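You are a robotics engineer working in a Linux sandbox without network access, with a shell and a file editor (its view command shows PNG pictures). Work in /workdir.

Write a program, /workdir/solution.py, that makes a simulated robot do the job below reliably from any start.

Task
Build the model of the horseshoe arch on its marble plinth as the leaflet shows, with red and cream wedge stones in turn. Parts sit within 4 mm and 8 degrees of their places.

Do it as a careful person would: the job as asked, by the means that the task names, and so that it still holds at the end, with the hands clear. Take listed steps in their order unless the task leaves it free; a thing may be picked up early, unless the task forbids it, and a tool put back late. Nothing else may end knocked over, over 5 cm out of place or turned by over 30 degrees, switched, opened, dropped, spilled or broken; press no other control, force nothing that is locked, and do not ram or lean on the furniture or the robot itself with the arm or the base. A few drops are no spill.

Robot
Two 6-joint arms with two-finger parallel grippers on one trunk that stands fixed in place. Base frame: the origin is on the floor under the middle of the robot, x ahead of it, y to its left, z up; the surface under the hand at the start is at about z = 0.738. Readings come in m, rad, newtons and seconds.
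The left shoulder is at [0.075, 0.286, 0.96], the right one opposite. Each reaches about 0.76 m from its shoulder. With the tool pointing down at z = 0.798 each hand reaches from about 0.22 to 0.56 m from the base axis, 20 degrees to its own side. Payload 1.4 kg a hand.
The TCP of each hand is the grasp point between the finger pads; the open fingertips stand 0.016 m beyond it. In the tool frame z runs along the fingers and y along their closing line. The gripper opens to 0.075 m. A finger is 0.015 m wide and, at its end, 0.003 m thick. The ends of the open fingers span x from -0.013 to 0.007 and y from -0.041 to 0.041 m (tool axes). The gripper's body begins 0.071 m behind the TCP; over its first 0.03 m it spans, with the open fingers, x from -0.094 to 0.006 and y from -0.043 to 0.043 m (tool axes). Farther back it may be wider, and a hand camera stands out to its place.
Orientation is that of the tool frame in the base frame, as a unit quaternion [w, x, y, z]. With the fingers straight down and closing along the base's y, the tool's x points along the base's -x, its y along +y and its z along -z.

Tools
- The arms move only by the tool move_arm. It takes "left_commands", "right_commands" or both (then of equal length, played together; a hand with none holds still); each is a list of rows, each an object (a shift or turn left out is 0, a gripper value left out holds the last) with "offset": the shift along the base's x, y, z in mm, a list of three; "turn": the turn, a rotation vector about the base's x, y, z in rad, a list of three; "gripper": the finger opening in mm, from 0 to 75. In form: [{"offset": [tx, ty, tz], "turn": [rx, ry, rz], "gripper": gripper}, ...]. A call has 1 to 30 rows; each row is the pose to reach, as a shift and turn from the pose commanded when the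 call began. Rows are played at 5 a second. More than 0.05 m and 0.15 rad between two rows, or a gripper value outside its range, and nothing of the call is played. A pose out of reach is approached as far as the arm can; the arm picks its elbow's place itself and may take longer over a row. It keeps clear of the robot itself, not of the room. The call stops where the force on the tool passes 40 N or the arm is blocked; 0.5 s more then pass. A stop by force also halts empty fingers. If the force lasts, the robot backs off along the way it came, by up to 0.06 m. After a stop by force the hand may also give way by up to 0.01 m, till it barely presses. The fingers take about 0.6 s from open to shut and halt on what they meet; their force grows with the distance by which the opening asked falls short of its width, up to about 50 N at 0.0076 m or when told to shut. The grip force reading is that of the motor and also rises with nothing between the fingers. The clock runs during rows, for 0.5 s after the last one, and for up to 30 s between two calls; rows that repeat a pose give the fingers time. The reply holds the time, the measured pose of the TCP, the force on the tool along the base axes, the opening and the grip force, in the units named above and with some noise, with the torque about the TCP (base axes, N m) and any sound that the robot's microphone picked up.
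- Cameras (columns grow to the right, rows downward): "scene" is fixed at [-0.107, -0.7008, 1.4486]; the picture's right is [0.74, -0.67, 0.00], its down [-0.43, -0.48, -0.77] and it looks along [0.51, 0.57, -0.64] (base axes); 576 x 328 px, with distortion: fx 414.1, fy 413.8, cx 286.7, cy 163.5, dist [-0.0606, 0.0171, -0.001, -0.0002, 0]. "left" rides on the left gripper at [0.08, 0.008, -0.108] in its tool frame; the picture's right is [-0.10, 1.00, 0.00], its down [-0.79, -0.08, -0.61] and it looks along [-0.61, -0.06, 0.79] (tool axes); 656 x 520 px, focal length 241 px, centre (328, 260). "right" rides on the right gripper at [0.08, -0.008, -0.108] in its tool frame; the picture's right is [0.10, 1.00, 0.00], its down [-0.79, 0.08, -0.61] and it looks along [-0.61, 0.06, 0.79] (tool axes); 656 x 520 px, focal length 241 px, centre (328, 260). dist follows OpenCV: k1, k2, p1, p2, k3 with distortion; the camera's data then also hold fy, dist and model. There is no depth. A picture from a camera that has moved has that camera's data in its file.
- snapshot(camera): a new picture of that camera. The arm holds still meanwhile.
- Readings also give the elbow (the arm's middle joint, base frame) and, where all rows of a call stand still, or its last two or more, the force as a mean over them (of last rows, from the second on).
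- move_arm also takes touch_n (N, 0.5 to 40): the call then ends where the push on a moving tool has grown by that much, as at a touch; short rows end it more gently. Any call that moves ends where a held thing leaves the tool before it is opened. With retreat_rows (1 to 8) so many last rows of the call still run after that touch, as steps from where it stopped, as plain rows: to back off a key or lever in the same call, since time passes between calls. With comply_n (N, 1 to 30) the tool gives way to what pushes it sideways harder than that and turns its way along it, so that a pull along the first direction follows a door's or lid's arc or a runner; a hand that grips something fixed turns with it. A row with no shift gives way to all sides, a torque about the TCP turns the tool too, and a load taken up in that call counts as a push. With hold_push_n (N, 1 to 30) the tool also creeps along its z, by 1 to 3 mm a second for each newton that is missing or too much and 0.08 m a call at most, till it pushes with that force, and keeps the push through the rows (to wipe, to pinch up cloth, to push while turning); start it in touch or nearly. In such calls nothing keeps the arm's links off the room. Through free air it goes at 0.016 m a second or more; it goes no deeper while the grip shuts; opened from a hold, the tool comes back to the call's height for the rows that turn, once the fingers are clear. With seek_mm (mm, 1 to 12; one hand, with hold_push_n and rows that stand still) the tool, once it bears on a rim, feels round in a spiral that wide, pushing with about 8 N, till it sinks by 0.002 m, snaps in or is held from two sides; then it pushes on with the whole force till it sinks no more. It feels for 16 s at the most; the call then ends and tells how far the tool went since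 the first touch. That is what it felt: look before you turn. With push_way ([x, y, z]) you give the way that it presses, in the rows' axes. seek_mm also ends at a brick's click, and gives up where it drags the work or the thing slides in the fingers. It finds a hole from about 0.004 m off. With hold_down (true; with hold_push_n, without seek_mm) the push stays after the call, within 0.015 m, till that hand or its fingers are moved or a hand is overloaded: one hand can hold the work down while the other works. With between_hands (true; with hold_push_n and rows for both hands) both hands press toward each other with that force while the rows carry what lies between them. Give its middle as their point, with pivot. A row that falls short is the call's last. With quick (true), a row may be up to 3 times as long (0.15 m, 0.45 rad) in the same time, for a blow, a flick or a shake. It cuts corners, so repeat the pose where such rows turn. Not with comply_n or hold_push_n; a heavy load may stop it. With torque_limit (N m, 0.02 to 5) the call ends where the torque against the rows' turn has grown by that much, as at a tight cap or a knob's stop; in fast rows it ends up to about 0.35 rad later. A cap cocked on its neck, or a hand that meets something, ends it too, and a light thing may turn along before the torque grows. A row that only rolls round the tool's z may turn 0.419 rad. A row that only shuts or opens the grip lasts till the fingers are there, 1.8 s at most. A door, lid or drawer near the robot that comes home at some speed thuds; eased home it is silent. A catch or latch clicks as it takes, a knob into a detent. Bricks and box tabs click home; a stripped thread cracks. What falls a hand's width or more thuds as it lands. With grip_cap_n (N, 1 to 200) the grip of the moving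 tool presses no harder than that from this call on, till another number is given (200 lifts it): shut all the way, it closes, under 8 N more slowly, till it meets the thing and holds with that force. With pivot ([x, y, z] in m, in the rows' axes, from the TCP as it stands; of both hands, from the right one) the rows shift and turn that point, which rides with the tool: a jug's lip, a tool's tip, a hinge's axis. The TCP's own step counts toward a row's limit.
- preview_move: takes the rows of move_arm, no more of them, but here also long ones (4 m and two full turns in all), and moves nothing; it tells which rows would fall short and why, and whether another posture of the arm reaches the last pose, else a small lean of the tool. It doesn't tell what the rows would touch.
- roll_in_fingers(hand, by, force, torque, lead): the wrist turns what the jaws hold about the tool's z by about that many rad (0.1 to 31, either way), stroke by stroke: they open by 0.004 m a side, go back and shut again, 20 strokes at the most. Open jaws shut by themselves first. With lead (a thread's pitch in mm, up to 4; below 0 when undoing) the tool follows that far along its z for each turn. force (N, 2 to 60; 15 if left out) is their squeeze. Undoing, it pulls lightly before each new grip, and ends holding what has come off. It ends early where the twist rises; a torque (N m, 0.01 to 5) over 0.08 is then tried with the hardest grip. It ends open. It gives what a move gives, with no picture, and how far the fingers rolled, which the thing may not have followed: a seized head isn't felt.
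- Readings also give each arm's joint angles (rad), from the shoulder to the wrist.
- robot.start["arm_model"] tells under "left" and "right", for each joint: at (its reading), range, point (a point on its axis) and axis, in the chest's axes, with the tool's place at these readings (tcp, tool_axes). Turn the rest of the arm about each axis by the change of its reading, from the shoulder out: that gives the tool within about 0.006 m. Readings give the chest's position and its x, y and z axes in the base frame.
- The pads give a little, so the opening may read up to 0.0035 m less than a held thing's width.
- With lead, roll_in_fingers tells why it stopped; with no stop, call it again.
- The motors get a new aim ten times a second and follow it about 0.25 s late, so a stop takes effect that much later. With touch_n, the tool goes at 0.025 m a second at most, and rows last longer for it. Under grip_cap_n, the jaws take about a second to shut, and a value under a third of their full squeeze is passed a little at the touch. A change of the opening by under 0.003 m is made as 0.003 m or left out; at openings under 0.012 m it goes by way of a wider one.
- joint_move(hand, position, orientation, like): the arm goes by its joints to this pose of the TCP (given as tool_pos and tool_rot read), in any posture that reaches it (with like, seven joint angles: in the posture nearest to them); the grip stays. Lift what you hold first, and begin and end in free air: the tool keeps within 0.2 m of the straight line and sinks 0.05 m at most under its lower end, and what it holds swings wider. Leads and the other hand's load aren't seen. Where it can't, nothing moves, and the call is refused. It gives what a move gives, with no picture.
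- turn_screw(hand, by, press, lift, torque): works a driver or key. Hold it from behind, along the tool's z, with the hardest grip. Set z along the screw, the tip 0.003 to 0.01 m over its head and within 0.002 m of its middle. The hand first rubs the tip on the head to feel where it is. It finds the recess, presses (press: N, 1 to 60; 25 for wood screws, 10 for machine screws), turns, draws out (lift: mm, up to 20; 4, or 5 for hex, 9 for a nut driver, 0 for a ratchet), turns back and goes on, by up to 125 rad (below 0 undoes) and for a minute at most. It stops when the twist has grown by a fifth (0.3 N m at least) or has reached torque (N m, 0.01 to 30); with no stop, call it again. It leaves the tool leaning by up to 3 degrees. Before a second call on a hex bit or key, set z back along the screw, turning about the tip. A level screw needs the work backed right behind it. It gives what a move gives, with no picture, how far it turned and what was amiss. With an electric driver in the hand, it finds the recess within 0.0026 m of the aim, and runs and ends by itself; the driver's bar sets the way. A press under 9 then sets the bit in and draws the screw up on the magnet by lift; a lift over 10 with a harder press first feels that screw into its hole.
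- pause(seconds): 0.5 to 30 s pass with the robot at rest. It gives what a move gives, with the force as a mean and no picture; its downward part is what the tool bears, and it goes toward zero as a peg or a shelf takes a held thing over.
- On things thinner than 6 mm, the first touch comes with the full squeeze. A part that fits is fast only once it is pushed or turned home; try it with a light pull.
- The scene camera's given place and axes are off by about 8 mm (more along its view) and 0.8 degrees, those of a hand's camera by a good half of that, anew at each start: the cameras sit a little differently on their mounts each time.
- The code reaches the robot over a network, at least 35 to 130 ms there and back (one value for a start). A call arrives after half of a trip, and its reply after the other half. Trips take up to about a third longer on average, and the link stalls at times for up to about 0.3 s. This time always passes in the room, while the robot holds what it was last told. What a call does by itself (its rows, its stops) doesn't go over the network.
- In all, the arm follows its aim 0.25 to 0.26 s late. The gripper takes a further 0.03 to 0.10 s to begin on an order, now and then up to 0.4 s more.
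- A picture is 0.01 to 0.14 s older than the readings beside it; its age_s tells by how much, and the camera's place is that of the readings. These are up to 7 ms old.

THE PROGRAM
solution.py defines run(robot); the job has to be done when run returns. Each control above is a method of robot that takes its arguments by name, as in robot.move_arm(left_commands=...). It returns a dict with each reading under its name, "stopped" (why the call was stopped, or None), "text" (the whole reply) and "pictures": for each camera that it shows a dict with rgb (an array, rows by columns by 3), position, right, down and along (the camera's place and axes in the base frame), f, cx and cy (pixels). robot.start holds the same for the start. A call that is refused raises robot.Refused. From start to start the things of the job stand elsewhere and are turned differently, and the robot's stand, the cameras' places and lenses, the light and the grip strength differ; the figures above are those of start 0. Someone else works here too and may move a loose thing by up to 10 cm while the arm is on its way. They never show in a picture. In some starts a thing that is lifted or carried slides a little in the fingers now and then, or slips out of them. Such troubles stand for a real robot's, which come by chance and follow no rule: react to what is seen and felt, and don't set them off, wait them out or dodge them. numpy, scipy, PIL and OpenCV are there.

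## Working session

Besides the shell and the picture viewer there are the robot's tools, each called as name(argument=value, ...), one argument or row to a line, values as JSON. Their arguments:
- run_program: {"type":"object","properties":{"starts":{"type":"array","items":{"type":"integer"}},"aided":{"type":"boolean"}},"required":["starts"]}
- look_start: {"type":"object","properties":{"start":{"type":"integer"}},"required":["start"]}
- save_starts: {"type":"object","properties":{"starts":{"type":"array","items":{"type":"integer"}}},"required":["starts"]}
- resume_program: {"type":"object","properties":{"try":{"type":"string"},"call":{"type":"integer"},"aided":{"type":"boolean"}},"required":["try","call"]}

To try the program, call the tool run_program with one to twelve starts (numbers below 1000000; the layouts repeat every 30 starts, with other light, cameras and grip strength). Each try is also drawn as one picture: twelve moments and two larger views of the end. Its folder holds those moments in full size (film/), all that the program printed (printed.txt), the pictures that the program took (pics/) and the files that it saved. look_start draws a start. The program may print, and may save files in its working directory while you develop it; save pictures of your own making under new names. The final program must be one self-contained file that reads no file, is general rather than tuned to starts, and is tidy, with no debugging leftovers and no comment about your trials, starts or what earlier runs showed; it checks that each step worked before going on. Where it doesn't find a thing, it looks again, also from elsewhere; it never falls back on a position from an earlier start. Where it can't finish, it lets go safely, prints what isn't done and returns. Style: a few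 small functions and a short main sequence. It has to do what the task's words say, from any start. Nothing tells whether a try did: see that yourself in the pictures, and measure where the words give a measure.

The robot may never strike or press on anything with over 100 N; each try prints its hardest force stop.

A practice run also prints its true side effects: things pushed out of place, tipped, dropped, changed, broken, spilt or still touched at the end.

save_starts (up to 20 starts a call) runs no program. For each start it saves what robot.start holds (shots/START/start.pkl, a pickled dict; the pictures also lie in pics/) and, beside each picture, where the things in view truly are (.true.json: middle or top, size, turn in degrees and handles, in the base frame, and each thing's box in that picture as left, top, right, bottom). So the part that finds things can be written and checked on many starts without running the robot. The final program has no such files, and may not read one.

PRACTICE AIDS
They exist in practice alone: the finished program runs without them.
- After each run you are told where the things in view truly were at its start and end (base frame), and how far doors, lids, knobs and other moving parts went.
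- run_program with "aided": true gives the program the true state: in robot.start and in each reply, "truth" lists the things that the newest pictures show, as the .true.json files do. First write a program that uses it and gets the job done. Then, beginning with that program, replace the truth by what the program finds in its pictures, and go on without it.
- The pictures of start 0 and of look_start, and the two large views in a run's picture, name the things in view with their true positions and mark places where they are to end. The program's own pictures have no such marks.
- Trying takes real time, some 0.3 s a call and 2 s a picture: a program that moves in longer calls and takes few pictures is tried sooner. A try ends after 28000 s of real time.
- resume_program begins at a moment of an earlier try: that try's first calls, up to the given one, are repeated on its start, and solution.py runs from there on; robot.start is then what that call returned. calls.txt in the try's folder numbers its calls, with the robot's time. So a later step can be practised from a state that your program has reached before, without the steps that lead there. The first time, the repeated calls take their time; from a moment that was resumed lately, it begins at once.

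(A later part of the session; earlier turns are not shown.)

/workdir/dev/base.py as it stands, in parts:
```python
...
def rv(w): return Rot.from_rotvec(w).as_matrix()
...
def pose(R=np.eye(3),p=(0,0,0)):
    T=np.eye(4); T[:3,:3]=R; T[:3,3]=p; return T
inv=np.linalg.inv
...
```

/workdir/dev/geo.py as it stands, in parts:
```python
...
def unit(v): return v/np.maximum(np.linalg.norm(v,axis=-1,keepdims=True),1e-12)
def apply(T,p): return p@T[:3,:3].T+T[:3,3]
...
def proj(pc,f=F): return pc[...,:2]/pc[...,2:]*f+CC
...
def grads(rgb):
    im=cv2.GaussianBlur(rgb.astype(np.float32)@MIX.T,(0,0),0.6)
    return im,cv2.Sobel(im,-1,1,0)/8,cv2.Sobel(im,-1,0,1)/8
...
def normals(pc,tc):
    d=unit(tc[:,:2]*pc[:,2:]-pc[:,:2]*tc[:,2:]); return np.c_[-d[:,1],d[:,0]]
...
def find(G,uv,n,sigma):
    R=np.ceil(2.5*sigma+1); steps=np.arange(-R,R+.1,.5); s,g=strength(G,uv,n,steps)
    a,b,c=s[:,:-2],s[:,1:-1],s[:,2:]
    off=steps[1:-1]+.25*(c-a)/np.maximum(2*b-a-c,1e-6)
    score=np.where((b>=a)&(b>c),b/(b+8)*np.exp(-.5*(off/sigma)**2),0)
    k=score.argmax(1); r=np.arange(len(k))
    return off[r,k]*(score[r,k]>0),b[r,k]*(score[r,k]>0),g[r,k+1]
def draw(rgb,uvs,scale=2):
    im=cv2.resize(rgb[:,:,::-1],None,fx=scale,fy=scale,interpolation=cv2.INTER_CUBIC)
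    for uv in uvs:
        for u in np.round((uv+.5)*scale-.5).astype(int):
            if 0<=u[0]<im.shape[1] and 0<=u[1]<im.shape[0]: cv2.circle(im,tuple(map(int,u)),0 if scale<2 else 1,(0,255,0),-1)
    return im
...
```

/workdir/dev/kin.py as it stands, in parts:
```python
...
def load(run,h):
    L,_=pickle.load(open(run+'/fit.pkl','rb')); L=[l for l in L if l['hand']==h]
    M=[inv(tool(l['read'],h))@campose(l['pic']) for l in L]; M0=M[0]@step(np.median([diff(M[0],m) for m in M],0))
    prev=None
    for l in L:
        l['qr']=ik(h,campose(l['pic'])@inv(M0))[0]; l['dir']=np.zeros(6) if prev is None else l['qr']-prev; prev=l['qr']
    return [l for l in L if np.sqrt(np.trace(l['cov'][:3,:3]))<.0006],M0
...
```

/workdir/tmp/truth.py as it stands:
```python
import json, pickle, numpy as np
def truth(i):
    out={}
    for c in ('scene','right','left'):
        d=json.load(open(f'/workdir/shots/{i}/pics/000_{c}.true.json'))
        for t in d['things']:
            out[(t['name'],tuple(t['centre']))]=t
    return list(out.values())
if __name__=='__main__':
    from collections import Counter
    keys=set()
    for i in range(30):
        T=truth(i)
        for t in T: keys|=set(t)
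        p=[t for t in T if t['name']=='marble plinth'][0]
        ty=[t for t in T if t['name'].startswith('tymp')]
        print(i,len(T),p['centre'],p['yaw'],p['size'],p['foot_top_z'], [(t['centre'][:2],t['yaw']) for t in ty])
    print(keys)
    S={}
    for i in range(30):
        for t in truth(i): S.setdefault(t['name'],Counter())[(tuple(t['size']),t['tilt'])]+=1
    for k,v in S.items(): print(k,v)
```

run_program(
  starts=[32,36,37,41,43,44,46,51,55],
  aided=true,
)

```text
start 32: the program ran to its end; ended at 41 s after 39 calls; force stops 0; side effects: none; picture: runs/010_start32/film.png
truly, at the start (base frame, m): marble plinth middle [0.524, 0.047, 0.817], turned -125.0 degrees; column foot middle [0.528, 0.404, 0.745], turned 124.0 degrees; column shaft middle [0.435, 0.453, 0.772], turned -6.0 degrees; column capital middle [0.703, 0.401, 0.749], turned -175.0 degrees; springer block middle [0.488, 0.231, 0.755], turned -147.0 degrees; column foot middle [0.387, -0.338, 0.745], turned 179.0 degrees; column shaft middle [0.622, -0.165, 0.772], turned 109.0 degrees; column capital middle [0.636, -0.226, 0.749], turned 171.0 degrees; springer block middle [0.487, -0.139, 0.755], turned 59.0 degrees; tympanum panel middle [0.432, 0.538, 0.782], turned -159.0 degrees; red wedge stone middle [0.359, 0.217, 0.75], turned -110.0 degrees; cream wedge stone middle [0.396, -0.14, 0.75], turned -82.0 degrees; red wedge stone middle [0.629, 0.322, 0.75], turned -123.0 degrees; cream wedge stone middle [0.426, -0.248, 0.75], turned -110.0 degrees; red wedge stone middle [0.336, 0.019, 0.75], turned -74.0 degrees; cream wedge stone middle [0.455, 0.315, 0.75], turned -107.0 degrees
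truly, at the end (base frame, m): marble plinth middle [0.524, 0.047, 0.817], turned -125.0 degrees; column foot middle [0.528, 0.404, 0.745], turned 124.0 degrees; column shaft middle [0.435, 0.453, 0.772], turned -6.0 degrees; column capital middle [0.703, 0.401, 0.749], turned -175.0 degrees; springer block middle [0.488, 0.231, 0.755], turned -147.0 degrees; column foot middle [0.387, -0.338, 0.745], turned 179.0 degrees; column shaft middle [0.622, -0.165, 0.772], turned 109.0 degrees; column capital middle [0.636, -0.226, 0.749], turned 171.0 degrees; springer block middle [0.487, -0.139, 0.755], turned 59.0 degrees; tympanum panel middle [0.432, 0.538, 0.782], turned -159.0 degrees; cream wedge stone middle [0.396, -0.14, 0.75], turned -82.0 degrees; red wedge stone middle [0.629, 0.322, 0.75], turned -123.0 degrees; cream wedge stone middle [0.426, -0.248, 0.75], turned -110.0 degrees; cream wedge stone middle [0.455, 0.315, 0.75], turned -107.0 degrees; red wedge stone middle [0.491, -0.238, 0.75], turned -102.0 degrees; red wedge stone middle [0.374, -0.075, 0.75], turned -84.0 degrees

start 36: the program ran to its end; ended at 39 s after 39 calls; force stops 0; side effects: none; picture: runs/010_start36/film.png
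truly, at the start (base frame, m): marble plinth middle [0.479, -0.019, 0.815], turned -100.0 degrees; column foot middle [0.447, 0.36, 0.743], turned 95.0 degrees; column shaft middle [0.499, 0.237, 0.77], turned -129.0 degrees; column capital middle [0.599, 0.031, 0.747], turned 4.0 degrees; springer block middle [0.75, 0.371, 0.753], turned 1.0 degrees; column foot middle [0.51, -0.349, 0.743], turned -5.0 degrees; column shaft middle [0.679, -0.267, 0.77], turned 134.0 degrees; column capital middle [0.613, -0.176, 0.747], turned -88.0 degrees; springer block middle [0.469, -0.533, 0.753], turned 105.0 degrees; tympanum panel middle [0.543, 0.389, 0.78], turned -128.0 degrees; red wedge stone middle [0.37, 0.238, 0.748], turned -129.0 degrees; cream wedge stone middle [0.452, -0.204, 0.748], turned -98.0 degrees; red wedge stone middle [0.643, 0.166, 0.748], turned -89.0 degrees; cream wedge stone middle [0.33, -0.268, 0.748], turned -106.0 degrees; red wedge stone middle [0.35, -0.041, 0.748], turned -81.0 degrees; cream wedge stone middle [0.423, 0.175, 0.748], turned -93.0 degrees
truly, at the end (base frame, m): marble plinth middle [0.479, -0.019, 0.815], turned -100.0 degrees; column foot middle [0.447, 0.36, 0.743], turned 95.0 degrees; column shaft middle [0.499, 0.237, 0.77], turned -129.0 degrees; column capital middle [0.599, 0.031, 0.747], turned 4.0 degrees; springer block middle [0.75, 0.371, 0.753], turned 1.0 degrees; column foot middle [0.51, -0.349, 0.743], turned -5.0 degrees; column shaft middle [0.679, -0.267, 0.77], turned 134.0 degrees; column capital middle [0.613, -0.176, 0.747], turned -88.0 degrees; springer block middle [0.469, -0.533, 0.753], turned 105.0 degrees; tympanum panel middle [0.543, 0.389, 0.78], turned -128.0 degrees; red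 wedge stone middle [0.37, 0.238, 0.748], turned -129.0 degrees; cream wedge stone middle [0.452, -0.204, 0.748], turned -98.0 degrees; red wedge stone middle [0.643, 0.166, 0.748], turned -89.0 degrees; cream wedge stone middle [0.33, -0.268, 0.748], turned -106.0 degrees; red wedge stone middle [0.35, -0.041, 0.748], turned -81.0 degrees; cream wedge stone middle [0.423, 0.175, 0.748], turned -93.0 degrees

start 37: the program ran to its end; ended at 42 s after 39 calls; force stops 0; side effects: none; picture: runs/010_start37/film.png
truly, at the start (base frame, m): marble plinth middle [0.456, -0.426, 0.829], turned -96.0 degrees; column foot middle [0.428, -0.174, 0.757], turned -150.0 degrees; column shaft middle [0.514, -0.24, 0.784], turned -132.0 degrees; column capital middle [0.406, -0.072, 0.761], turned 118.0 degrees; springer block middle [0.632, -0.044, 0.767], turned 107.0 degrees; column foot middle [0.406, -0.789, 0.757], turned -118.0 degrees; column shaft middle [0.514, -0.61, 0.784], turned 53.0 degrees; column capital middle [0.463, -0.675, 0.761], turned -177.0 degrees; springer block middle [0.335, -0.822, 0.767], turned 127.0 degrees; tympanum panel middle [0.301, -0.14, 0.793], turned -80.0 degrees; red wedge stone middle [0.292, -0.294, 0.762], turned -67.0 degrees; cream wedge stone middle [0.397, -0.617, 0.762], turned -99.0 degrees; red wedge stone middle [0.551, -0.173, 0.762], turned -102.0 degrees; cream wedge stone middle [0.387, -0.702, 0.762], turned -123.0 degrees; red wedge stone middle [0.461, -0.609, 0.762], turned -68.0 degrees; cream wedge stone middle [0.378, -0.254, 0.762], turned -82.0 degrees
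truly, at the end (base frame, m): marble plinth middle [0.456, -0.426, 0.829], turned -96.0 degrees; column foot middle [0.428, -0.174, 0.757], turned -150.0 degrees; column shaft middle [0.514, -0.24, 0.784], turned -132.0 degrees; column capital middle [0.406, -0.072, 0.761], turned 118.0 degrees; springer block middle [0.632, -0.044, 0.767], turned 107.0 degrees; column foot middle [0.406, -0.789, 0.757], turned -118.0 degrees; column shaft middle [0.514, -0.61, 0.784], turned 53.0 degrees; column capital middle [0.463, -0.675, 0.761], turned -177.0 degrees; springer block middle [0.335, -0.822, 0.767], turned 127.0 degrees; tympanum panel middle [0.301, -0.14, 0.793], turned -80.0 degrees; red wedge stone middle [0.292, -0.294, 0.762], turned -67.0 degrees; cream wedge stone middle [0.397, -0.617, 0.762], turned -99.0 degrees; red wedge stone middle [0.551, -0.173, 0.762], turned -102.0 degrees; cream wedge stone middle [0.387, -0.702, 0.762], turned -123.0 degrees; red wedge stone middle [0.461, -0.609, 0.762], turned -68.0 degrees; cream wedge stone middle [0.378, -0.254, 0.762], turned -82.0 degrees

start 41: the program ran to its end; ended at 40 s after 39 calls; force stops 0; side effects: none; picture: runs/010_start41/film.png
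truly, at the start (base frame, m): marble plinth middle [0.435, 0.118, 0.822], turned 121.0 degrees; column foot middle [0.302, 0.39, 0.75], turned -161.0 degrees; column shaft middle [0.611, 0.546, 0.777], turned -15.0 degrees; column capital middle [0.482, 0.517, 0.754], turned 73.0 degrees; springer block middle [0.641, 0.352, 0.76], turned 157.0 degrees; column foot middle [0.501, -0.285, 0.75], turned -147.0 degrees; column shaft middle [0.279, 0.253, 0.777], turned -22.0 degrees; column capital middle [0.239, -0.151, 0.754], turned 90.0 degrees; springer block middle [0.322, -0.308, 0.76], turned 41.0 degrees; tympanum panel middle [0.328, 0.538, 0.786], turned -123.0 degrees; red wedge stone middle [0.39, 0.379, 0.755], turned -74.0 degrees; cream wedge stone middle [0.313, -0.089, 0.755], turned -76.0 degrees; red wedge stone middle [0.527, 0.399, 0.755], turned -101.0 degrees; cream wedge stone middle [0.383, -0.171, 0.755], turned -71.0 degrees; red wedge stone middle [0.264, 0.098, 0.755], turned -80.0 degrees; cream wedge stone middle [0.449, 0.333, 0.755], turned -82.0 degrees
truly, at the end (base frame, m): marble plinth middle [0.435, 0.118, 0.822], turned 121.0 degrees; column foot middle [0.302, 0.39, 0.75], turned -161.0 degrees; column shaft middle [0.611, 0.546, 0.777], turned -15.0 degrees; column capital middle [0.482, 0.517, 0.754], turned 73.0 degrees; springer block middle [0.641, 0.352, 0.76], turned 157.0 degrees; column foot middle [0.501, -0.285, 0.75], turned -147.0 degrees; column shaft middle [0.279, 0.253, 0.777], turned -22.0 degrees; column capital middle [0.239, -0.151, 0.754], turned 90.0 degrees; springer block middle [0.322, -0.308, 0.76], turned 41.0 degrees; tympanum panel middle [0.328, 0.538, 0.786], turned -123.0 degrees;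 red wedge stone middle [0.39, 0.379, 0.755], turned -74.0 degrees; cream wedge stone middle [0.313, -0.089, 0.755], turned -76.0 degrees; red wedge stone middle [0.527, 0.399, 0.755], turned -101.0 degrees; cream wedge stone middle [0.383, -0.171, 0.755], turned -71.0 degrees; red wedge stone middle [0.264, 0.098, 0.755], turned -80.0 degrees; cream wedge stone middle [0.449, 0.333, 0.755], turned -82.0 degrees

start 43: the program ran to its end; ended at 39 s after 39 calls; force stops 0; side effects: none; picture: runs/010_start43/film.png
truly, at the start (base frame, m): marble plinth middle [0.517, -0.072, 0.827], turned -85.0 degrees; column foot middle [0.638, 0.109, 0.755], turned -142.0 degrees; column shaft middle [0.546, 0.121, 0.782], turned 10.0 degrees; column capital middle [0.576, 0.301, 0.759], turned 172.0 degrees; springer block middle [0.65, 0.348, 0.765], turned 144.0 degrees; column foot middle [0.55, -0.258, 0.755], turned 20.0 degrees; column shaft middle [0.417, -0.418, 0.782], turned 126.0 degrees; column capital middle [0.65, -0.249, 0.759], turned 33.0 degrees; springer block middle [0.546, -0.45, 0.765], turned 109.0 degrees; tympanum panel middle [0.368, 0.309, 0.791], turned -146.0 degrees; red wedge stone middle [0.38, 0.123, 0.76], turned -60.0 degrees; cream wedge stone middle [0.499, -0.325, 0.76], turned -103.0 degrees; red wedge stone middle [0.587, 0.215, 0.76], turned -56.0 degrees; cream wedge stone middle [0.472, -0.249, 0.76], turned -59.0 degrees; red wedge stone middle [0.405, -0.156, 0.76], turned -57.0 degrees; cream wedge stone middle [0.491, 0.142, 0.76], turned -78.0 degrees
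truly, at the end (base frame, m): marble plinth middle [0.517, -0.072, 0.827], turned -85.0 degrees; column foot middle [0.638, 0.109, 0.755], turned -142.0 degrees; column shaft middle [0.546, 0.121, 0.782], turned 10.0 degrees; column capital middle [0.576, 0.301, 0.759], turned 172.0 degrees; springer block middle [0.65, 0.348, 0.765], turned 144.0 degrees; column foot middle [0.55, -0.258, 0.755], turned 20.0 degrees; column shaft middle [0.417, -0.418, 0.782], turned 126.0 degrees; column capital middle [0.65, -0.249, 0.759], turned 33.0 degrees; springer block middle [0.546, -0.45, 0.765], turned 109.0 degrees; tympanum panel middle [0.368, 0.309, 0.791], turned -146.0 degrees; red wedge stone middle [0.38, 0.123, 0.76], turned -60.0 degrees; cream wedge stone middle [0.499, -0.325, 0.76], turned -103.0 degrees; red wedge stone middle [0.587, 0.215, 0.76], turned -56.0 degrees; cream wedge stone middle [0.472, -0.249, 0.76], turned -59.0 degrees; red wedge stone middle [0.405, -0.156, 0.76], turned -57.0 degrees; cream wedge stone middle [0.491, 0.142, 0.76], turned -78.0 degrees

start 44: the program ran to its end; ended at 43 s after 39 calls; force stops 0; side effects: none; picture: runs/010_start44/film.png
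truly, at the start (base frame, m): marble plinth middle [0.429, -0.009, 0.815], turned -130.0 degrees; column foot middle [0.587, 0.328, 0.743], turned -80.0 degrees; column shaft middle [0.52, 0.235, 0.77], turned -42.0 degrees; column capital middle [0.587, 0.023, 0.747], turned -142.0 degrees; springer block middle [0.69, 0.373, 0.753], turned -39.0 degrees; column foot middle [0.493, -0.109, 0.743], turned 109.0 degrees; column shaft middle [0.357, 0.048, 0.77], turned 73.0 degrees; column capital middle [0.233, -0.269, 0.747], turned 77.0 degrees; springer block middle [0.319, -0.337, 0.753], turned 117.0 degrees; tympanum panel middle [0.679, 0.212, 0.78], turned -20.0 degrees; red wedge stone middle [0.415, 0.233, 0.748], turned -106.0 degrees; cream wedge stone middle [0.216, 0.0, 0.748], turned -124.0 degrees; red wedge stone middle [0.63, 0.11, 0.748], turned -127.0 degrees; cream wedge stone middle [0.27, -0.118, 0.748], turned -111.0 degrees; red wedge stone middle [0.321, 0.0, 0.748], turned -126.0 degrees; cream wedge stone middle [0.456, 0.155, 0.748], turned -132.0 degrees
truly, at the end (base frame, m): marble plinth middle [0.429, -0.009, 0.815], turned -130.0 degrees; column foot middle [0.587, 0.328, 0.743], turned -80.0 degrees; column shaft middle [0.52, 0.235, 0.77], turned -42.0 degrees; column capital middle [0.587, 0.023, 0.747], turned -142.0 degrees; springer block middle [0.69, 0.373, 0.753], turned -39.0 degrees; column foot middle [0.493, -0.109, 0.743], turned 109.0 degrees; column shaft middle [0.357, 0.048, 0.77], turned 73.0 degrees; column capital middle [0.233, -0.269, 0.747], turned 77.0 degrees; springer block middle [0.319, -0.337, 0.753], turned 117.0 degrees; tympanum panel middle [0.679, 0.212, 0.78], turned -20.0 degrees;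 red wedge stone middle [0.415, 0.233, 0.748], turned -106.0 degrees; cream wedge stone middle [0.216, 0.0, 0.748], turned -124.0 degrees; red wedge stone middle [0.63, 0.11, 0.748], turned -127.0 degrees; cream wedge stone middle [0.27, -0.118, 0.748], turned -111.0 degrees; red wedge stone middle [0.321, 0.0, 0.748], turned -126.0 degrees; cream wedge stone middle [0.456, 0.155, 0.748], turned -132.0 degrees

start 46: the program ran to its end; ended at 41 s after 39 calls; force stops 0; side effects: none; picture: runs/010_start46/film.png
truly, at the start (base frame, m): marble plinth middle [0.49, -0.047, 0.819], turned -89.0 degrees; column foot middle [0.59, 0.289, 0.747], turned -127.0 degrees; column shaft middle [0.641, 0.401, 0.774], turned -39.0 degrees; column capital middle [0.621, 0.026, 0.751], turned -26.0 degrees; springer block middle [0.475, 0.288, 0.757], turned 173.0 degrees; column foot middle [0.613, -0.159, 0.747], turned 127.0 degrees; column shaft middle [0.34, -0.323, 0.774], turned 121.0 degrees; column capital middle [0.411, -0.463, 0.751], turned -99.0 degrees; springer block middle [0.708, -0.326, 0.757], turned -140.0 degrees; tympanum panel middle [0.384, 0.244, 0.783], turned 75.0 degrees; red wedge stone middle [0.364, 0.093, 0.752], turned -64.0 degrees; cream wedge stone middle [0.453, -0.264, 0.752], turned -100.0 degrees; red wedge stone middle [0.619, 0.212, 0.752], turned -61.0 degrees; cream wedge stone middle [0.409, -0.351, 0.752], turned -99.0 degrees; red wedge stone middle [0.377, -0.102, 0.752], turned -83.0 degrees; cream wedge stone middle [0.511, 0.174, 0.752], turned -109.0 degrees
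truly, at the end (base frame, m): marble plinth middle [0.525, -0.093, 0.819], turned -88.0 degrees; column foot middle [0.59, 0.289, 0.747], turned -127.0 degrees; column shaft middle [0.641, 0.401, 0.774], turned -39.0 degrees; column capital middle [0.621, 0.026, 0.751], turned -26.0 degrees; springer block middle [0.475, 0.288, 0.757], turned 173.0 degrees; column foot middle [0.613, -0.159, 0.747], turned 127.0 degrees; column shaft middle [0.34, -0.323, 0.774], turned 121.0 degrees; column capital middle [0.411, -0.463, 0.751], turned -99.0 degrees; springer block middle [0.708, -0.326, 0.757], turned -140.0 degrees; cream wedge stone middle [0.453, -0.264, 0.752], turned -100.0 degrees; red wedge stone middle [0.619, 0.212, 0.752], turned -61.0 degrees; cream wedge stone middle [0.409, -0.351, 0.752], turned -99.0 degrees; red wedge stone middle [0.377, -0.102, 0.752], turned -83.0 degrees; cream wedge stone middle [0.511, 0.174, 0.752], turned -109.0 degrees; red wedge stone middle [0.56, -0.284, 0.752], turned -90.0 degrees; red wedge stone middle [0.353, -0.252, 0.752], turned -112.0 degrees

start 51: the program ran to its end; ended at 42 s after 39 calls; force stops 0; side effects: none; picture: runs/010_start51/film.png
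truly, at the start (base frame, m): marble plinth middle [0.496, -0.044, 0.82], turned -101.0 degrees; column foot middle [0.416, 0.283, 0.748], turned -69.0 degrees; column shaft middle [0.526, 0.35, 0.775], turned -64.0 degrees; column capital middle [0.429, 0.183, 0.752], turned -64.0 degrees; springer block middle [0.713, 0.264, 0.758], turned -145.0 degrees; column foot middle [0.37, -0.399, 0.748], turned -61.0 degrees; column shaft middle [0.591, -0.063, 0.775], turned -122.0 degrees; column capital middle [0.633, -0.336, 0.752], turned -171.0 degrees; springer block middle [0.474, -0.29, 0.758], turned 59.0 degrees; tympanum panel middle [0.533, 0.288, 0.784], turned 173.0 degrees; red wedge stone middle [0.34, 0.152, 0.752], turned -100.0 degrees; cream wedge stone middle [0.417, -0.24, 0.752], turned -104.0 degrees; red wedge stone middle [0.582, 0.222, 0.752], turned -89.0 degrees; cream wedge stone middle [0.456, -0.398, 0.752], turned -124.0 degrees; red wedge stone middle [0.34, -0.099, 0.752], turned -94.0 degrees; cream wedge stone middle [0.4, 0.105, 0.752], turned -126.0 degrees
truly, at the end (base frame, m): marble plinth middle [0.496, -0.044, 0.82], turned -101.0 degrees; column shaft middle [0.526, 0.35, 0.775], turned -64.0 degrees; springer block middle [0.713, 0.264, 0.758], turned -145.0 degrees; column foot middle [0.37, -0.399, 0.748], turned -61.0 degrees; column shaft middle [0.591, -0.063, 0.775], turned -122.0 degrees; column capital middle [0.633, -0.336, 0.752], turned -171.0 degrees; springer block middle [0.474, -0.29, 0.758], turned 59.0 degrees; tympanum panel middle [0.533, 0.288, 0.784], turned 173.0 degrees; cream wedge stone middle [0.417, -0.24, 0.752], turned -104.0 degrees; red wedge stone middle [0.582, 0.222, 0.752], turned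 -89.0 degrees; cream wedge stone middle [0.456, -0.398, 0.752], turned -124.0 degrees; red wedge stone middle [0.34, -0.099, 0.752], turned -94.0 degrees; red wedge stone middle [0.576, -0.299, 0.752], turned -88.0 degrees; red wedge stone middle [0.371, -0.307, 0.752], turned -109.0 degrees

start 55: the program ran to its end; ended at 42 s after 39 calls; force stops 0; side effects: none; picture: runs/010_start55/film.png
truly, at the start (base frame, m): marble plinth middle [0.488, 0.065, 0.811], turned -92.0 degrees; column foot middle [0.544, 0.559, 0.739], turned 123.0 degrees; column shaft middle [0.403, 0.186, 0.766], turned 7.0 degrees; column capital middle [0.368, 0.25, 0.743], turned -1.0 degrees; springer block middle [0.59, 0.224, 0.749], turned -152.0 degrees; column foot middle [0.549, -0.331, 0.739], turned 179.0 degrees; column shaft middle [0.348, -0.26, 0.766], turned -156.0 degrees; column capital middle [0.457, -0.201, 0.743], turned 86.0 degrees; springer block middle [0.584, -0.065, 0.749], turned -167.0 degrees; tympanum panel middle [0.535, 0.411, 0.775], turned 159.0 degrees; red wedge stone middle [0.436, 0.331, 0.744], turned -90.0 degrees; cream wedge stone middle [0.477, -0.121, 0.744], turned -69.0 degrees; red wedge stone middle [0.6, 0.297, 0.744], turned -85.0 degrees; cream wedge stone middle [0.389, -0.097, 0.744], turned -70.0 degrees; red wedge stone middle [0.393, 0.038, 0.744], turned -82.0 degrees; cream wedge stone middle [0.459, 0.237, 0.744], turned -103.0 degrees
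truly, at the end (base frame, m): marble plinth middle [0.488, 0.065, 0.811], turned -92.0 degrees; column foot middle [0.544, 0.559, 0.739], turned 123.0 degrees; column shaft middle [0.403, 0.186, 0.766], turned 7.0 degrees; column capital middle [0.368, 0.25, 0.743], turned -1.0 degrees; springer block middle [0.59, 0.224, 0.749], turned -152.0 degrees; column foot middle [0.549, -0.331, 0.739], turned 179.0 degrees; column shaft middle [0.348, -0.26, 0.766], turned -156.0 degrees; column capital middle [0.457, -0.201, 0.743], turned 86.0 degrees; springer block middle [0.584, -0.065, 0.749], turned -167.0 degrees; tympanum panel middle [0.535, 0.411, 0.775], turned 159.0 degrees; red wedge stone middle [0.436, 0.331, 0.744], turned -90.0 degrees; cream wedge stone middle [0.477, -0.121, 0.744], turned -69.0 degrees; red wedge stone middle [0.6, 0.297, 0.744], turned -85.0 degrees; cream wedge stone middle [0.389, -0.097, 0.744], turned -70.0 degrees; cream wedge stone middle [0.459, 0.237, 0.744], turned -103.0 degrees; red wedge stone middle [0.527, -0.208, 0.744], turned -97.0 degrees
```

```bash
cd /workdir && export OMP_NUM_THREADS=1
python - <<'E'
import pickle,glob,numpy as np,cv2
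for r in sorted(glob.glob('runs/010*')+glob.glob('runs/007*')+['runs/005_start0']):
    L=pickle.load(open(r+'/log.pkl','rb'))
    P=[(i,t) for i,l in enumerate(L) for t in l['truth'] if 'plinth' in t['name']]; F=[t for l in L for t in l['truth'] if 'leaf' in t['name']]
    p=P[0][1]; s=''
    n=len({(t['name'],tuple(t['centre'])) for l in L for t in l['truth']})
    if F:
        l=F[0]; a=np.radians((p['yaw']%180)-90); d=np.array(l['centre'][:2])-p['centre'][:2]
        s=(np.round([d@[np.cos(a),np.sin(a)],d@[-np.sin(a),np.cos(a)]],3),l['centre'],l['yaw'],l['size'],l['tilt'])
    print(r,n,p['centre'],p['yaw'],s)
    if '46' in r: print([(i,t['centre'][:2]) for i,t in P])
L=pickle.load(open('runs/010_start37/log.pkl','rb'))
cv2.imwrite('tmp/a.png',np.vstack([np.hstack([cv2.resize(l['pic']['rgb'][:400,:,::-1],None,fx=.5,fy=.5,interpolation=cv2.INTER_AREA) for l in L[i:i+6]]) for i in (0,6,12)]))
E
```

```text
runs/005_start0 17 [0.475, -0.041, 0.818] 88.0 
runs/007_start12 20 [0.484, 0.04, 0.813] -85.0 (array([ 0.288, -0.097]), [0.779, -0.032, 0.865], -85.0, [0.42, 0.193, 0.265], 0)
runs/007_start4 16 [0.507, 0.058, 0.818] -92.0 
runs/007_start9 16 [0.461, 0.027, 0.817] -94.0 
runs/010_start32 16 [0.524, 0.047, 0.817] -125.0 
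runs/010_start36 17 [0.479, -0.019, 0.815] -100.0 
runs/010_start37 16 [0.456, -0.426, 0.829] -96.0 
runs/010_start41 17 [0.435, 0.118, 0.822] 121.0 
runs/010_start43 17 [0.517, -0.072, 0.827] -85.0 
runs/010_start44 16 [0.429, -0.009, 0.815] -130.0 
runs/010_start46 17 [0.49, -0.047, 0.819] -89.0 
[(0, [0.49, -0.047]), (1, [0.49, -0.047]), (2, [0.49, -0.047]), (3, [0.49, -0.047]), (4, [0.49, -0.047]), (5, [0.49, -0.047]), (6, [0.49, -0.047]), (7, [0.525, -0.093]), (8, [0.525, -0.093]), (9, [0.525, -0.093]), (10, [0.525, -0.093]), (11, [0.525, -0.093]), (12, [0.525, -0.093]), (13, [0.525, -0.093]), (14, [0.525, -0.093]), (15, [0.525, -0.093]), (16, [0.525, -0.093]), (17, [0.525, -0.093])]
runs/010_start51 17 [0.496, -0.044, 0.82] -101.0 
runs/010_start55 16 [0.488, 0.065, 0.811] -92.0 
```

View /workdir/tmp/a.png

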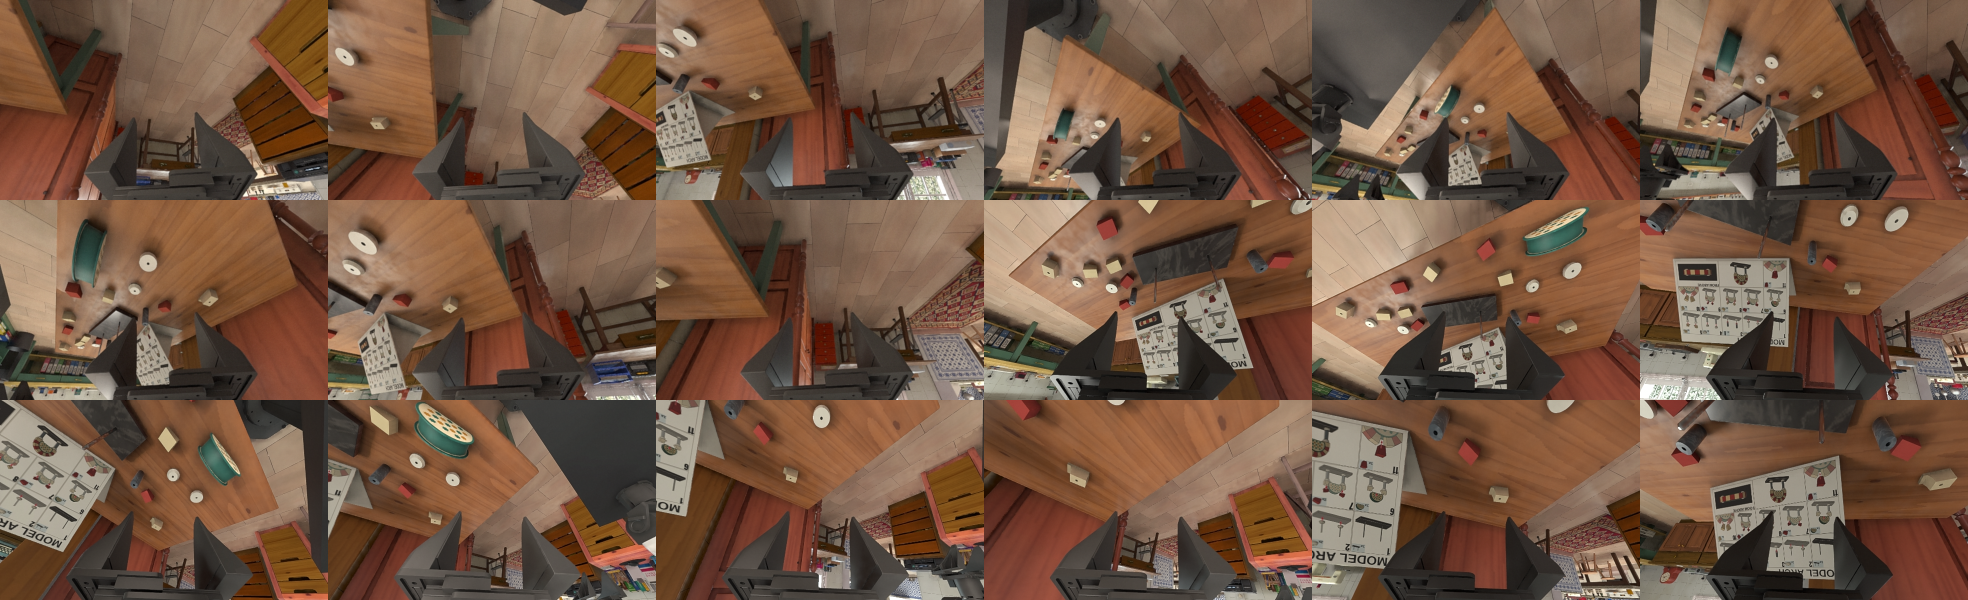

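save_starts(
  starts=[30,31,32,33,34,35,36,37,38,39,40,41,42,43,44,45,46,47,48,49],
)

```text
shots/30: start.pkl, pics/000_scene.true.json, pics/000_right.true.json, pics/000_left.true.json
shots/31: start.pkl, pics/000_scene.true.json, pics/000_right.true.json, pics/000_left.true.json
shots/32: start.pkl, pics/000_scene.true.json, pics/000_right.true.json, pics/000_left.true.json
shots/33: start.pkl, pics/000_scene.true.json, pics/000_right.true.json, pics/000_left.true.json
shots/34: start.pkl, pics/000_scene.true.json, pics/000_right.true.json, pics/000_left.true.json
shots/35: start.pkl, pics/000_scene.true.json, pics/000_right.true.json, pics/000_left.true.json
shots/36: start.pkl, pics/000_scene.true.json, pics/000_right.true.json, pics/000_left.true.json
shots/37: start.pkl, pics/000_scene.true.json, pics/000_right.true.json, pics/000_left.true.json
shots/38: start.pkl, pics/000_scene.true.json, pics/000_right.true.json, pics/000_left.true.json
shots/39: start.pkl, pics/000_scene.true.json, pics/000_right.true.json, pics/000_left.true.json
shots/40: start.pkl, pics/000_scene.true.json, pics/000_right.true.json, pics/000_left.true.json
shots/41: start.pkl, pics/000_scene.true.json, pics/000_right.true.json, pics/000_left.true.json
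shots/42: start.pkl, pics/000_scene.true.json, pics/000_right.true.json, pics/000_left.true.json
shots/43: start.pkl, pics/000_scene.true.json, pics/000_right.true.json, pics/000_left.true.json
shots/44: start.pkl, pics/000_scene.true.json, pics/000_right.true.json, pics/000_left.true.json
shots/45: start.pkl, pics/000_scene.true.json, pics/000_right.true.json, pics/000_left.true.json
shots/46: start.pkl, pics/000_scene.true.json, pics/000_right.true.json, pics/000_left.true.json
shots/47: start.pkl, pics/000_scene.true.json, pics/000_right.true.json, pics/000_left.true.json
shots/48: start.pkl, pics/000_scene.true.json, pics/000_right.true.json, pics/000_left.true.json
shots/49: start.pkl, pics/000_scene.true.json, pics/000_right.true.json, pics/000_left.true.json
```

save_starts(
  starts=[50,51,52,53,54,55,56,57,58,59,60,61,62,63,64,65,66,67,68,69],
)

```text
shots/50: start.pkl, pics/000_scene.true.json, pics/000_right.true.json, pics/000_left.true.json
shots/51: start.pkl, pics/000_scene.true.json, pics/000_right.true.json, pics/000_left.true.json
shots/52: start.pkl, pics/000_scene.true.json, pics/000_right.true.json, pics/000_left.true.json
shots/53: start.pkl, pics/000_scene.true.json, pics/000_right.true.json, pics/000_left.true.json
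shots/54: start.pkl, pics/000_scene.true.json, pics/000_right.true.json, pics/000_left.true.json
shots/55: start.pkl, pics/000_scene.true.json, pics/000_right.true.json, pics/000_left.true.json
shots/56: start.pkl, pics/000_scene.true.json, pics/000_right.true.json, pics/000_left.true.json
shots/57: start.pkl, pics/000_scene.true.json, pics/000_right.true.json, pics/000_left.true.json
shots/58: start.pkl, pics/000_scene.true.json, pics/000_right.true.json, pics/000_left.true.json
shots/59: start.pkl, pics/000_scene.true.json, pics/000_right.true.json, pics/000_left.true.json
shots/60: start.pkl, pics/000_scene.true.json, pics/000_right.true.json, pics/000_left.true.json
shots/61: start.pkl, pics/000_scene.true.json, pics/000_right.true.json, pics/000_left.true.json
shots/62: start.pkl, pics/000_scene.true.json, pics/000_right.true.json, pics/000_left.true.json
shots/63: start.pkl, pics/000_scene.true.json, pics/000_right.true.json, pics/000_left.true.json
shots/64: start.pkl, pics/000_scene.true.json, pics/000_right.true.json, pics/000_left.true.json
shots/65: start.pkl, pics/000_scene.true.json, pics/000_right.true.json, pics/000_left.true.json
shots/66: start.pkl, pics/000_scene.true.json, pics/000_right.true.json, pics/000_left.true.json
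shots/67: start.pkl, pics/000_scene.true.json, pics/000_right.true.json, pics/000_left.true.json
shots/68: start.pkl, pics/000_scene.true.json, pics/000_right.true.json, pics/000_left.true.json
shots/69: start.pkl, pics/000_scene.true.json, pics/000_right.true.json, pics/000_left.true.json
```

save_starts(
  starts=[70,71,72,73,74,75,76,77,78,79,80,81,82,83,84,85,86,87,88,89],
)

```text
shots/70: start.pkl, pics/000_scene.true.json, pics/000_right.true.json, pics/000_left.true.json
shots/71: start.pkl, pics/000_scene.true.json, pics/000_right.true.json, pics/000_left.true.json
shots/72: start.pkl, pics/000_scene.true.json, pics/000_right.true.json, pics/000_left.true.json
shots/73: start.pkl, pics/000_scene.true.json, pics/000_right.true.json, pics/000_left.true.json
shots/74: start.pkl, pics/000_scene.true.json, pics/000_right.true.json, pics/000_left.true.json
shots/75: start.pkl, pics/000_scene.true.json, pics/000_right.true.json, pics/000_left.true.json
shots/76: start.pkl, pics/000_scene.true.json, pics/000_right.true.json, pics/000_left.true.json
shots/77: start.pkl, pics/000_scene.true.json, pics/000_right.true.json, pics/000_left.true.json
shots/78: start.pkl, pics/000_scene.true.json, pics/000_right.true.json, pics/000_left.true.json
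shots/79: start.pkl, pics/000_scene.true.json, pics/000_right.true.json, pics/000_left.true.json
shots/80: start.pkl, pics/000_scene.true.json, pics/000_right.true.json, pics/000_left.true.json
shots/81: start.pkl, pics/000_scene.true.json, pics/000_right.true.json, pics/000_left.true.json
shots/82: start.pkl, pics/000_scene.true.json, pics/000_right.true.json, pics/000_left.true.json
shots/83: start.pkl, pics/000_scene.true.json, pics/000_right.true.json, pics/000_left.true.json
shots/84: start.pkl, pics/000_scene.true.json, pics/000_right.true.json, pics/000_left.true.json
shots/85: start.pkl, pics/000_scene.true.json, pics/000_right.true.json, pics/000_left.true.json
shots/86: start.pkl, pics/000_scene.true.json, pics/000_right.true.json, pics/000_left.true.json
shots/87: start.pkl, pics/000_scene.true.json, pics/000_right.true.json, pics/000_left.true.json
shots/88: start.pkl, pics/000_scene.true.json, pics/000_right.true.json, pics/000_left.true.json
shots/89: start.pkl, pics/000_scene.true.json, pics/000_right.true.json, pics/000_left.true.json
```

```bash
cd /workdir && export OMP_NUM_THREADS=1 && python - <<'E'
import sys; sys.path.insert(0,'tmp')
from truth import *
for k in range(30):
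    s=''; rel=[]
    for i in (k,k+30,k+60):
        T=truth(i); p=[t for t in T if t['name']=='marble plinth'][0]; l=[t for t in T if 'leaf' in t['name']]
        parts=[t for t in T if t is not p and t not in l]
        r=lambda t:min(np.hypot(t['centre'][0]-.06,t['centre'][1]-y) for y in (.3,-.3))
        f=max(parts,key=r)
        s+=f"{len(parts)} ({p['centre'][0]:.2f},{p['centre'][1]:5.2f},{p['yaw']:4.0f}) {r(f):.2f} {f['name'].split()[-1][:4]} | "
    print(k,s)
E
```

```text
0 15 (0.47,-0.04,  88) 0.55 bloc | 15 (0.47,-0.04,  88) 0.55 bloc | 15 (0.47,-0.04,  88) 0.55 bloc | 
1 15 (0.45,-0.02, -95) 0.58 foot | 15 (0.45,-0.02, -95) 0.58 foot | 15 (0.45,-0.02, -95) 0.58 foot | 
2 15 (0.52, 0.05,-125) 0.65 capi | 15 (0.52, 0.05,-125) 0.65 capi | 15 (0.52, 0.05,-125) 0.65 capi | 
3 15 (0.51, 0.13, -84) 0.56 foot | 15 (0.51, 0.13, -84) 0.56 foot | 15 (0.51, 0.13, -84) 0.56 foot | 
4 15 (0.51, 0.06, -92) 0.53 bloc | 15 (0.55, 0.00, -92) 0.56 bloc | 15 (0.51, 0.06, -92) 0.53 bloc | 
5 15 (0.47, 0.08, -85) 0.64 foot | 15 (0.47, 0.08, -85) 0.64 foot | 15 (0.58,-0.01, -85) 0.73 capi | 
6 15 (0.48,-0.02,-100) 0.69 bloc | 15 (0.48,-0.02,-100) 0.69 bloc | 15 (0.48,-0.02,-100) 0.69 bloc | 
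7 15 (0.47, 0.03, -96) 0.60 bloc | 15 (0.46,-0.43, -96) 0.63 bloc | 15 (0.47, 0.03, -96) 0.60 bloc | 
8 15 (0.50,-0.05,-104) 0.57 shaf | 15 (0.50,-0.05,-104) 0.57 shaf | 15 (0.50,-0.05,-104) 0.57 shaf | 
9 15 (0.46, 0.03, -94) 0.44 foot | 15 (0.46, 0.03, -94) 0.44 foot | 15 (0.46, 0.03, -94) 0.44 foot | 
10 15 (0.54, 0.04, -98) 0.69 foot | 15 (0.54, 0.04, -98) 0.69 foot | 15 (0.54, 0.04, -98) 0.69 foot | 
11 15 (0.43, 0.12, 121) 0.60 shaf | 15 (0.43, 0.12, 121) 0.60 shaf | 15 (0.43, 0.12, 121) 0.60 shaf | 
12 15 (0.48, 0.04, -85) 0.60 bloc | 15 (0.48, 0.04, -85) 0.60 bloc | 15 (0.48, 0.04, -85) 0.60 bloc | 
13 15 (0.52,-0.07, -85) 0.61 foot | 15 (0.52,-0.07, -85) 0.61 foot | 15 (0.52,-0.07, -85) 0.61 foot | 
14 15 (0.43,-0.01,-130) 0.63 bloc | 15 (0.43,-0.01,-130) 0.63 bloc | 15 (0.50,-0.00,-130) 0.70 bloc | 
15 15 (0.51, 0.03, -92) 0.61 foot | 15 (0.51, 0.03, -92) 0.61 foot | 15 (0.46, 0.08, -92) 0.58 foot | 
16 15 (0.49,-0.05, -89) 0.65 bloc | 15 (0.49,-0.05, -89) 0.65 bloc | 15 (0.49,-0.05, -89) 0.65 bloc | 
17 15 (0.48, 0.03,  83) 0.63 foot | 15 (0.48, 0.03,  83) 0.63 foot | 15 (0.48, 0.03,  83) 0.63 foot | 
18 15 (0.46,-0.01, -99) 0.68 bloc | 15 (0.46,-0.01, -99) 0.68 bloc | 15 (0.46,-0.01, -99) 0.68 bloc | 
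19 15 (0.47, 0.05, -82) 0.67 bloc | 15 (0.47, 0.05, -82) 0.67 bloc | 15 (0.47, 0.05, -82) 0.66 pane | 
20 15 (0.47,-0.06, -94) 0.56 bloc | 15 (0.47,-0.06, -94) 0.56 bloc | 15 (0.47,-0.06, -94) 0.56 bloc | 
21 15 (0.52,-0.35,-101) 0.72 bloc | 15 (0.50,-0.04,-101) 0.65 bloc | 15 (0.50,-0.04,-101) 0.65 bloc | 
22 15 (0.48, 0.01, -86) 0.62 foot | 15 (0.48, 0.01, -86) 0.62 foot | 15 (0.48, 0.01, -86) 0.62 foot | 
23 15 (0.46, 0.05, -90) 0.52 shaf | 15 (0.46, 0.05, -90) 0.52 shaf | 15 (0.46, 0.05, -90) 0.52 shaf | 
24 15 (0.48,-0.08, -84) 0.57 capi | 15 (0.48,-0.08, -84) 0.57 capi | 15 (0.48,-0.08, -84) 0.57 capi | 
25 15 (0.59, 0.06, -92) 0.67 bloc | 15 (0.49, 0.07, -92) 0.57 bloc | 15 (0.49, 0.07, -92) 0.57 bloc | 
26 15 (0.46, 0.02, -89) 0.57 pane | 15 (0.46, 0.02, -89) 0.57 pane | 15 (0.46, 0.02, -89) 0.57 pane | 
27 15 (0.49, 0.13, -93) 0.62 capi | 15 (0.48, 0.03, -93) 0.63 shaf | 15 (0.48, 0.03, -93) 0.63 shaf | 
28 15 (0.63,-0.02, -97) 0.85 capi | 15 (0.48,-0.02, -97) 0.71 capi | 15 (0.48,-0.02, -97) 0.71 capi | 
29 15 (0.48, 0.07, -85) 0.68 bloc | 15 (0.48, 0.07, -85) 0.68 bloc | 15 (0.48, 0.07, -85) 0.68 bloc | 
```

```bash
cd /workdir && export OMP_NUM_THREADS=1 && cat > /tmp/l.py <<'E'
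import sys; sys.path.insert(0,'dev')
from geo import *
L,objs=pickle.load(open('runs/007_start12/fit.pkl','rb'))
T=pose(rv([0,0,np.radians(-85)]),[0.779,-0.032,0.865-.1325])
out=[]
P=np.array([.21,-.0965,0.0,.03,.265])
def pts(P):
    c=np.array([(-P[0],P[1],P[2]),(P[0],P[1],P[2]),(P[0],P[3],P[4]),(-P[0],P[3],P[4])]); n=np.roll(c,-1,0); t=np.linspace(.03,.97,30)[:,None,None]
    return (c*(1-t)+n*t).reshape(-1,3),unit((n-c)*np.ones_like(t)).reshape(-1,3)
x=np.r_[P,0,0]
def X(x):
    p,t=pts(x); U=T@pose(rv([0,0,x[6]]),[x[5],0,0]); return apply(U,p),t@U[:3,:3].T
V=[l for l in L if l['q']>.25]
for l in V: l['G']=grads(l['pic']['rgb'])
for sg in (5,4,3,2,1.5,1,1):
    A=[];B=[];W=[]
    for l in V:
        C=inv(l['cam']); p,t=X(x); pc=apply(C,p); uv=proj(pc); ok=(pc[:,2]>.1)&(uv[:,1]<225)&(np.abs(uv-CC)<CC-8).all(1); l['n']=ok.sum()
        if ok.sum()<2: continue
        n=normals(pc,t@l['cam'][:3,:3])[ok]; off,s,_=find(l['G'],uv[ok],n,sg)
        A.append(np.column_stack([((proj(apply(C,X(x+e*1e-5)[0]))-uv)[ok]*n).sum(1)/1e-5 for e in np.eye(7)])); B.append(off); W.append(s/(s+8)/(1+(off/sg*2)**2))
    A,B,W=map(np.concatenate,(A,B,W)); x+=np.linalg.solve(A.T*W@A+np.eye(7),A.T@(W*B)); print(x*1000,np.median(abs(B)))
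for l in sorted(V,key=lambda l:-l['n'])[:6]:
    pc=apply(inv(l['cam']),X(x)[0]); box=apply(inv(l['cam'])@T,np.array([(a,b,0) for a in np.linspace(-.21,.21,22) for b in (-.0965,.0965)]+[(a,b,0) for a in (-.21,.21) for b in np.linspace(-.0965,.0965,11)]))
    out.append(draw(l['pic']['rgb'],[proj(pc),proj(box)],1)[:400])
cv2.imwrite('tmp/a.png',np.vstack([np.hstack(out[:3]),np.hstack(out[3:])]))
E
python /tmp/l.py
```

```text
[210.3925 -97.0122   4.6401  49.7474 263.5768   0.2535   5.7371] 1.6001854909778888
[210.4389 -96.9692   4.9695  53.8395 265.6215   0.21     7.5582] 0.1706201476078001
[210.4255 -96.9943   4.9995  53.8528 265.6296   0.1961   7.5301] 0.1108403458105927
[210.402  -97.0237   5.0212  53.7696 265.6432   0.1807   7.4279] 0.1107043972366936
[210.3974 -97.0237   5.0166  53.7285 265.6426   0.1806   7.4261] 0.11144224122575443
[210.393  -97.0135   4.9994  53.662  265.66     0.1857   7.427 ] 0.11004052669486276
[210.3922 -97.0097   4.994   53.6499 265.6573   0.1882   7.4304] 0.10880029814596553
```

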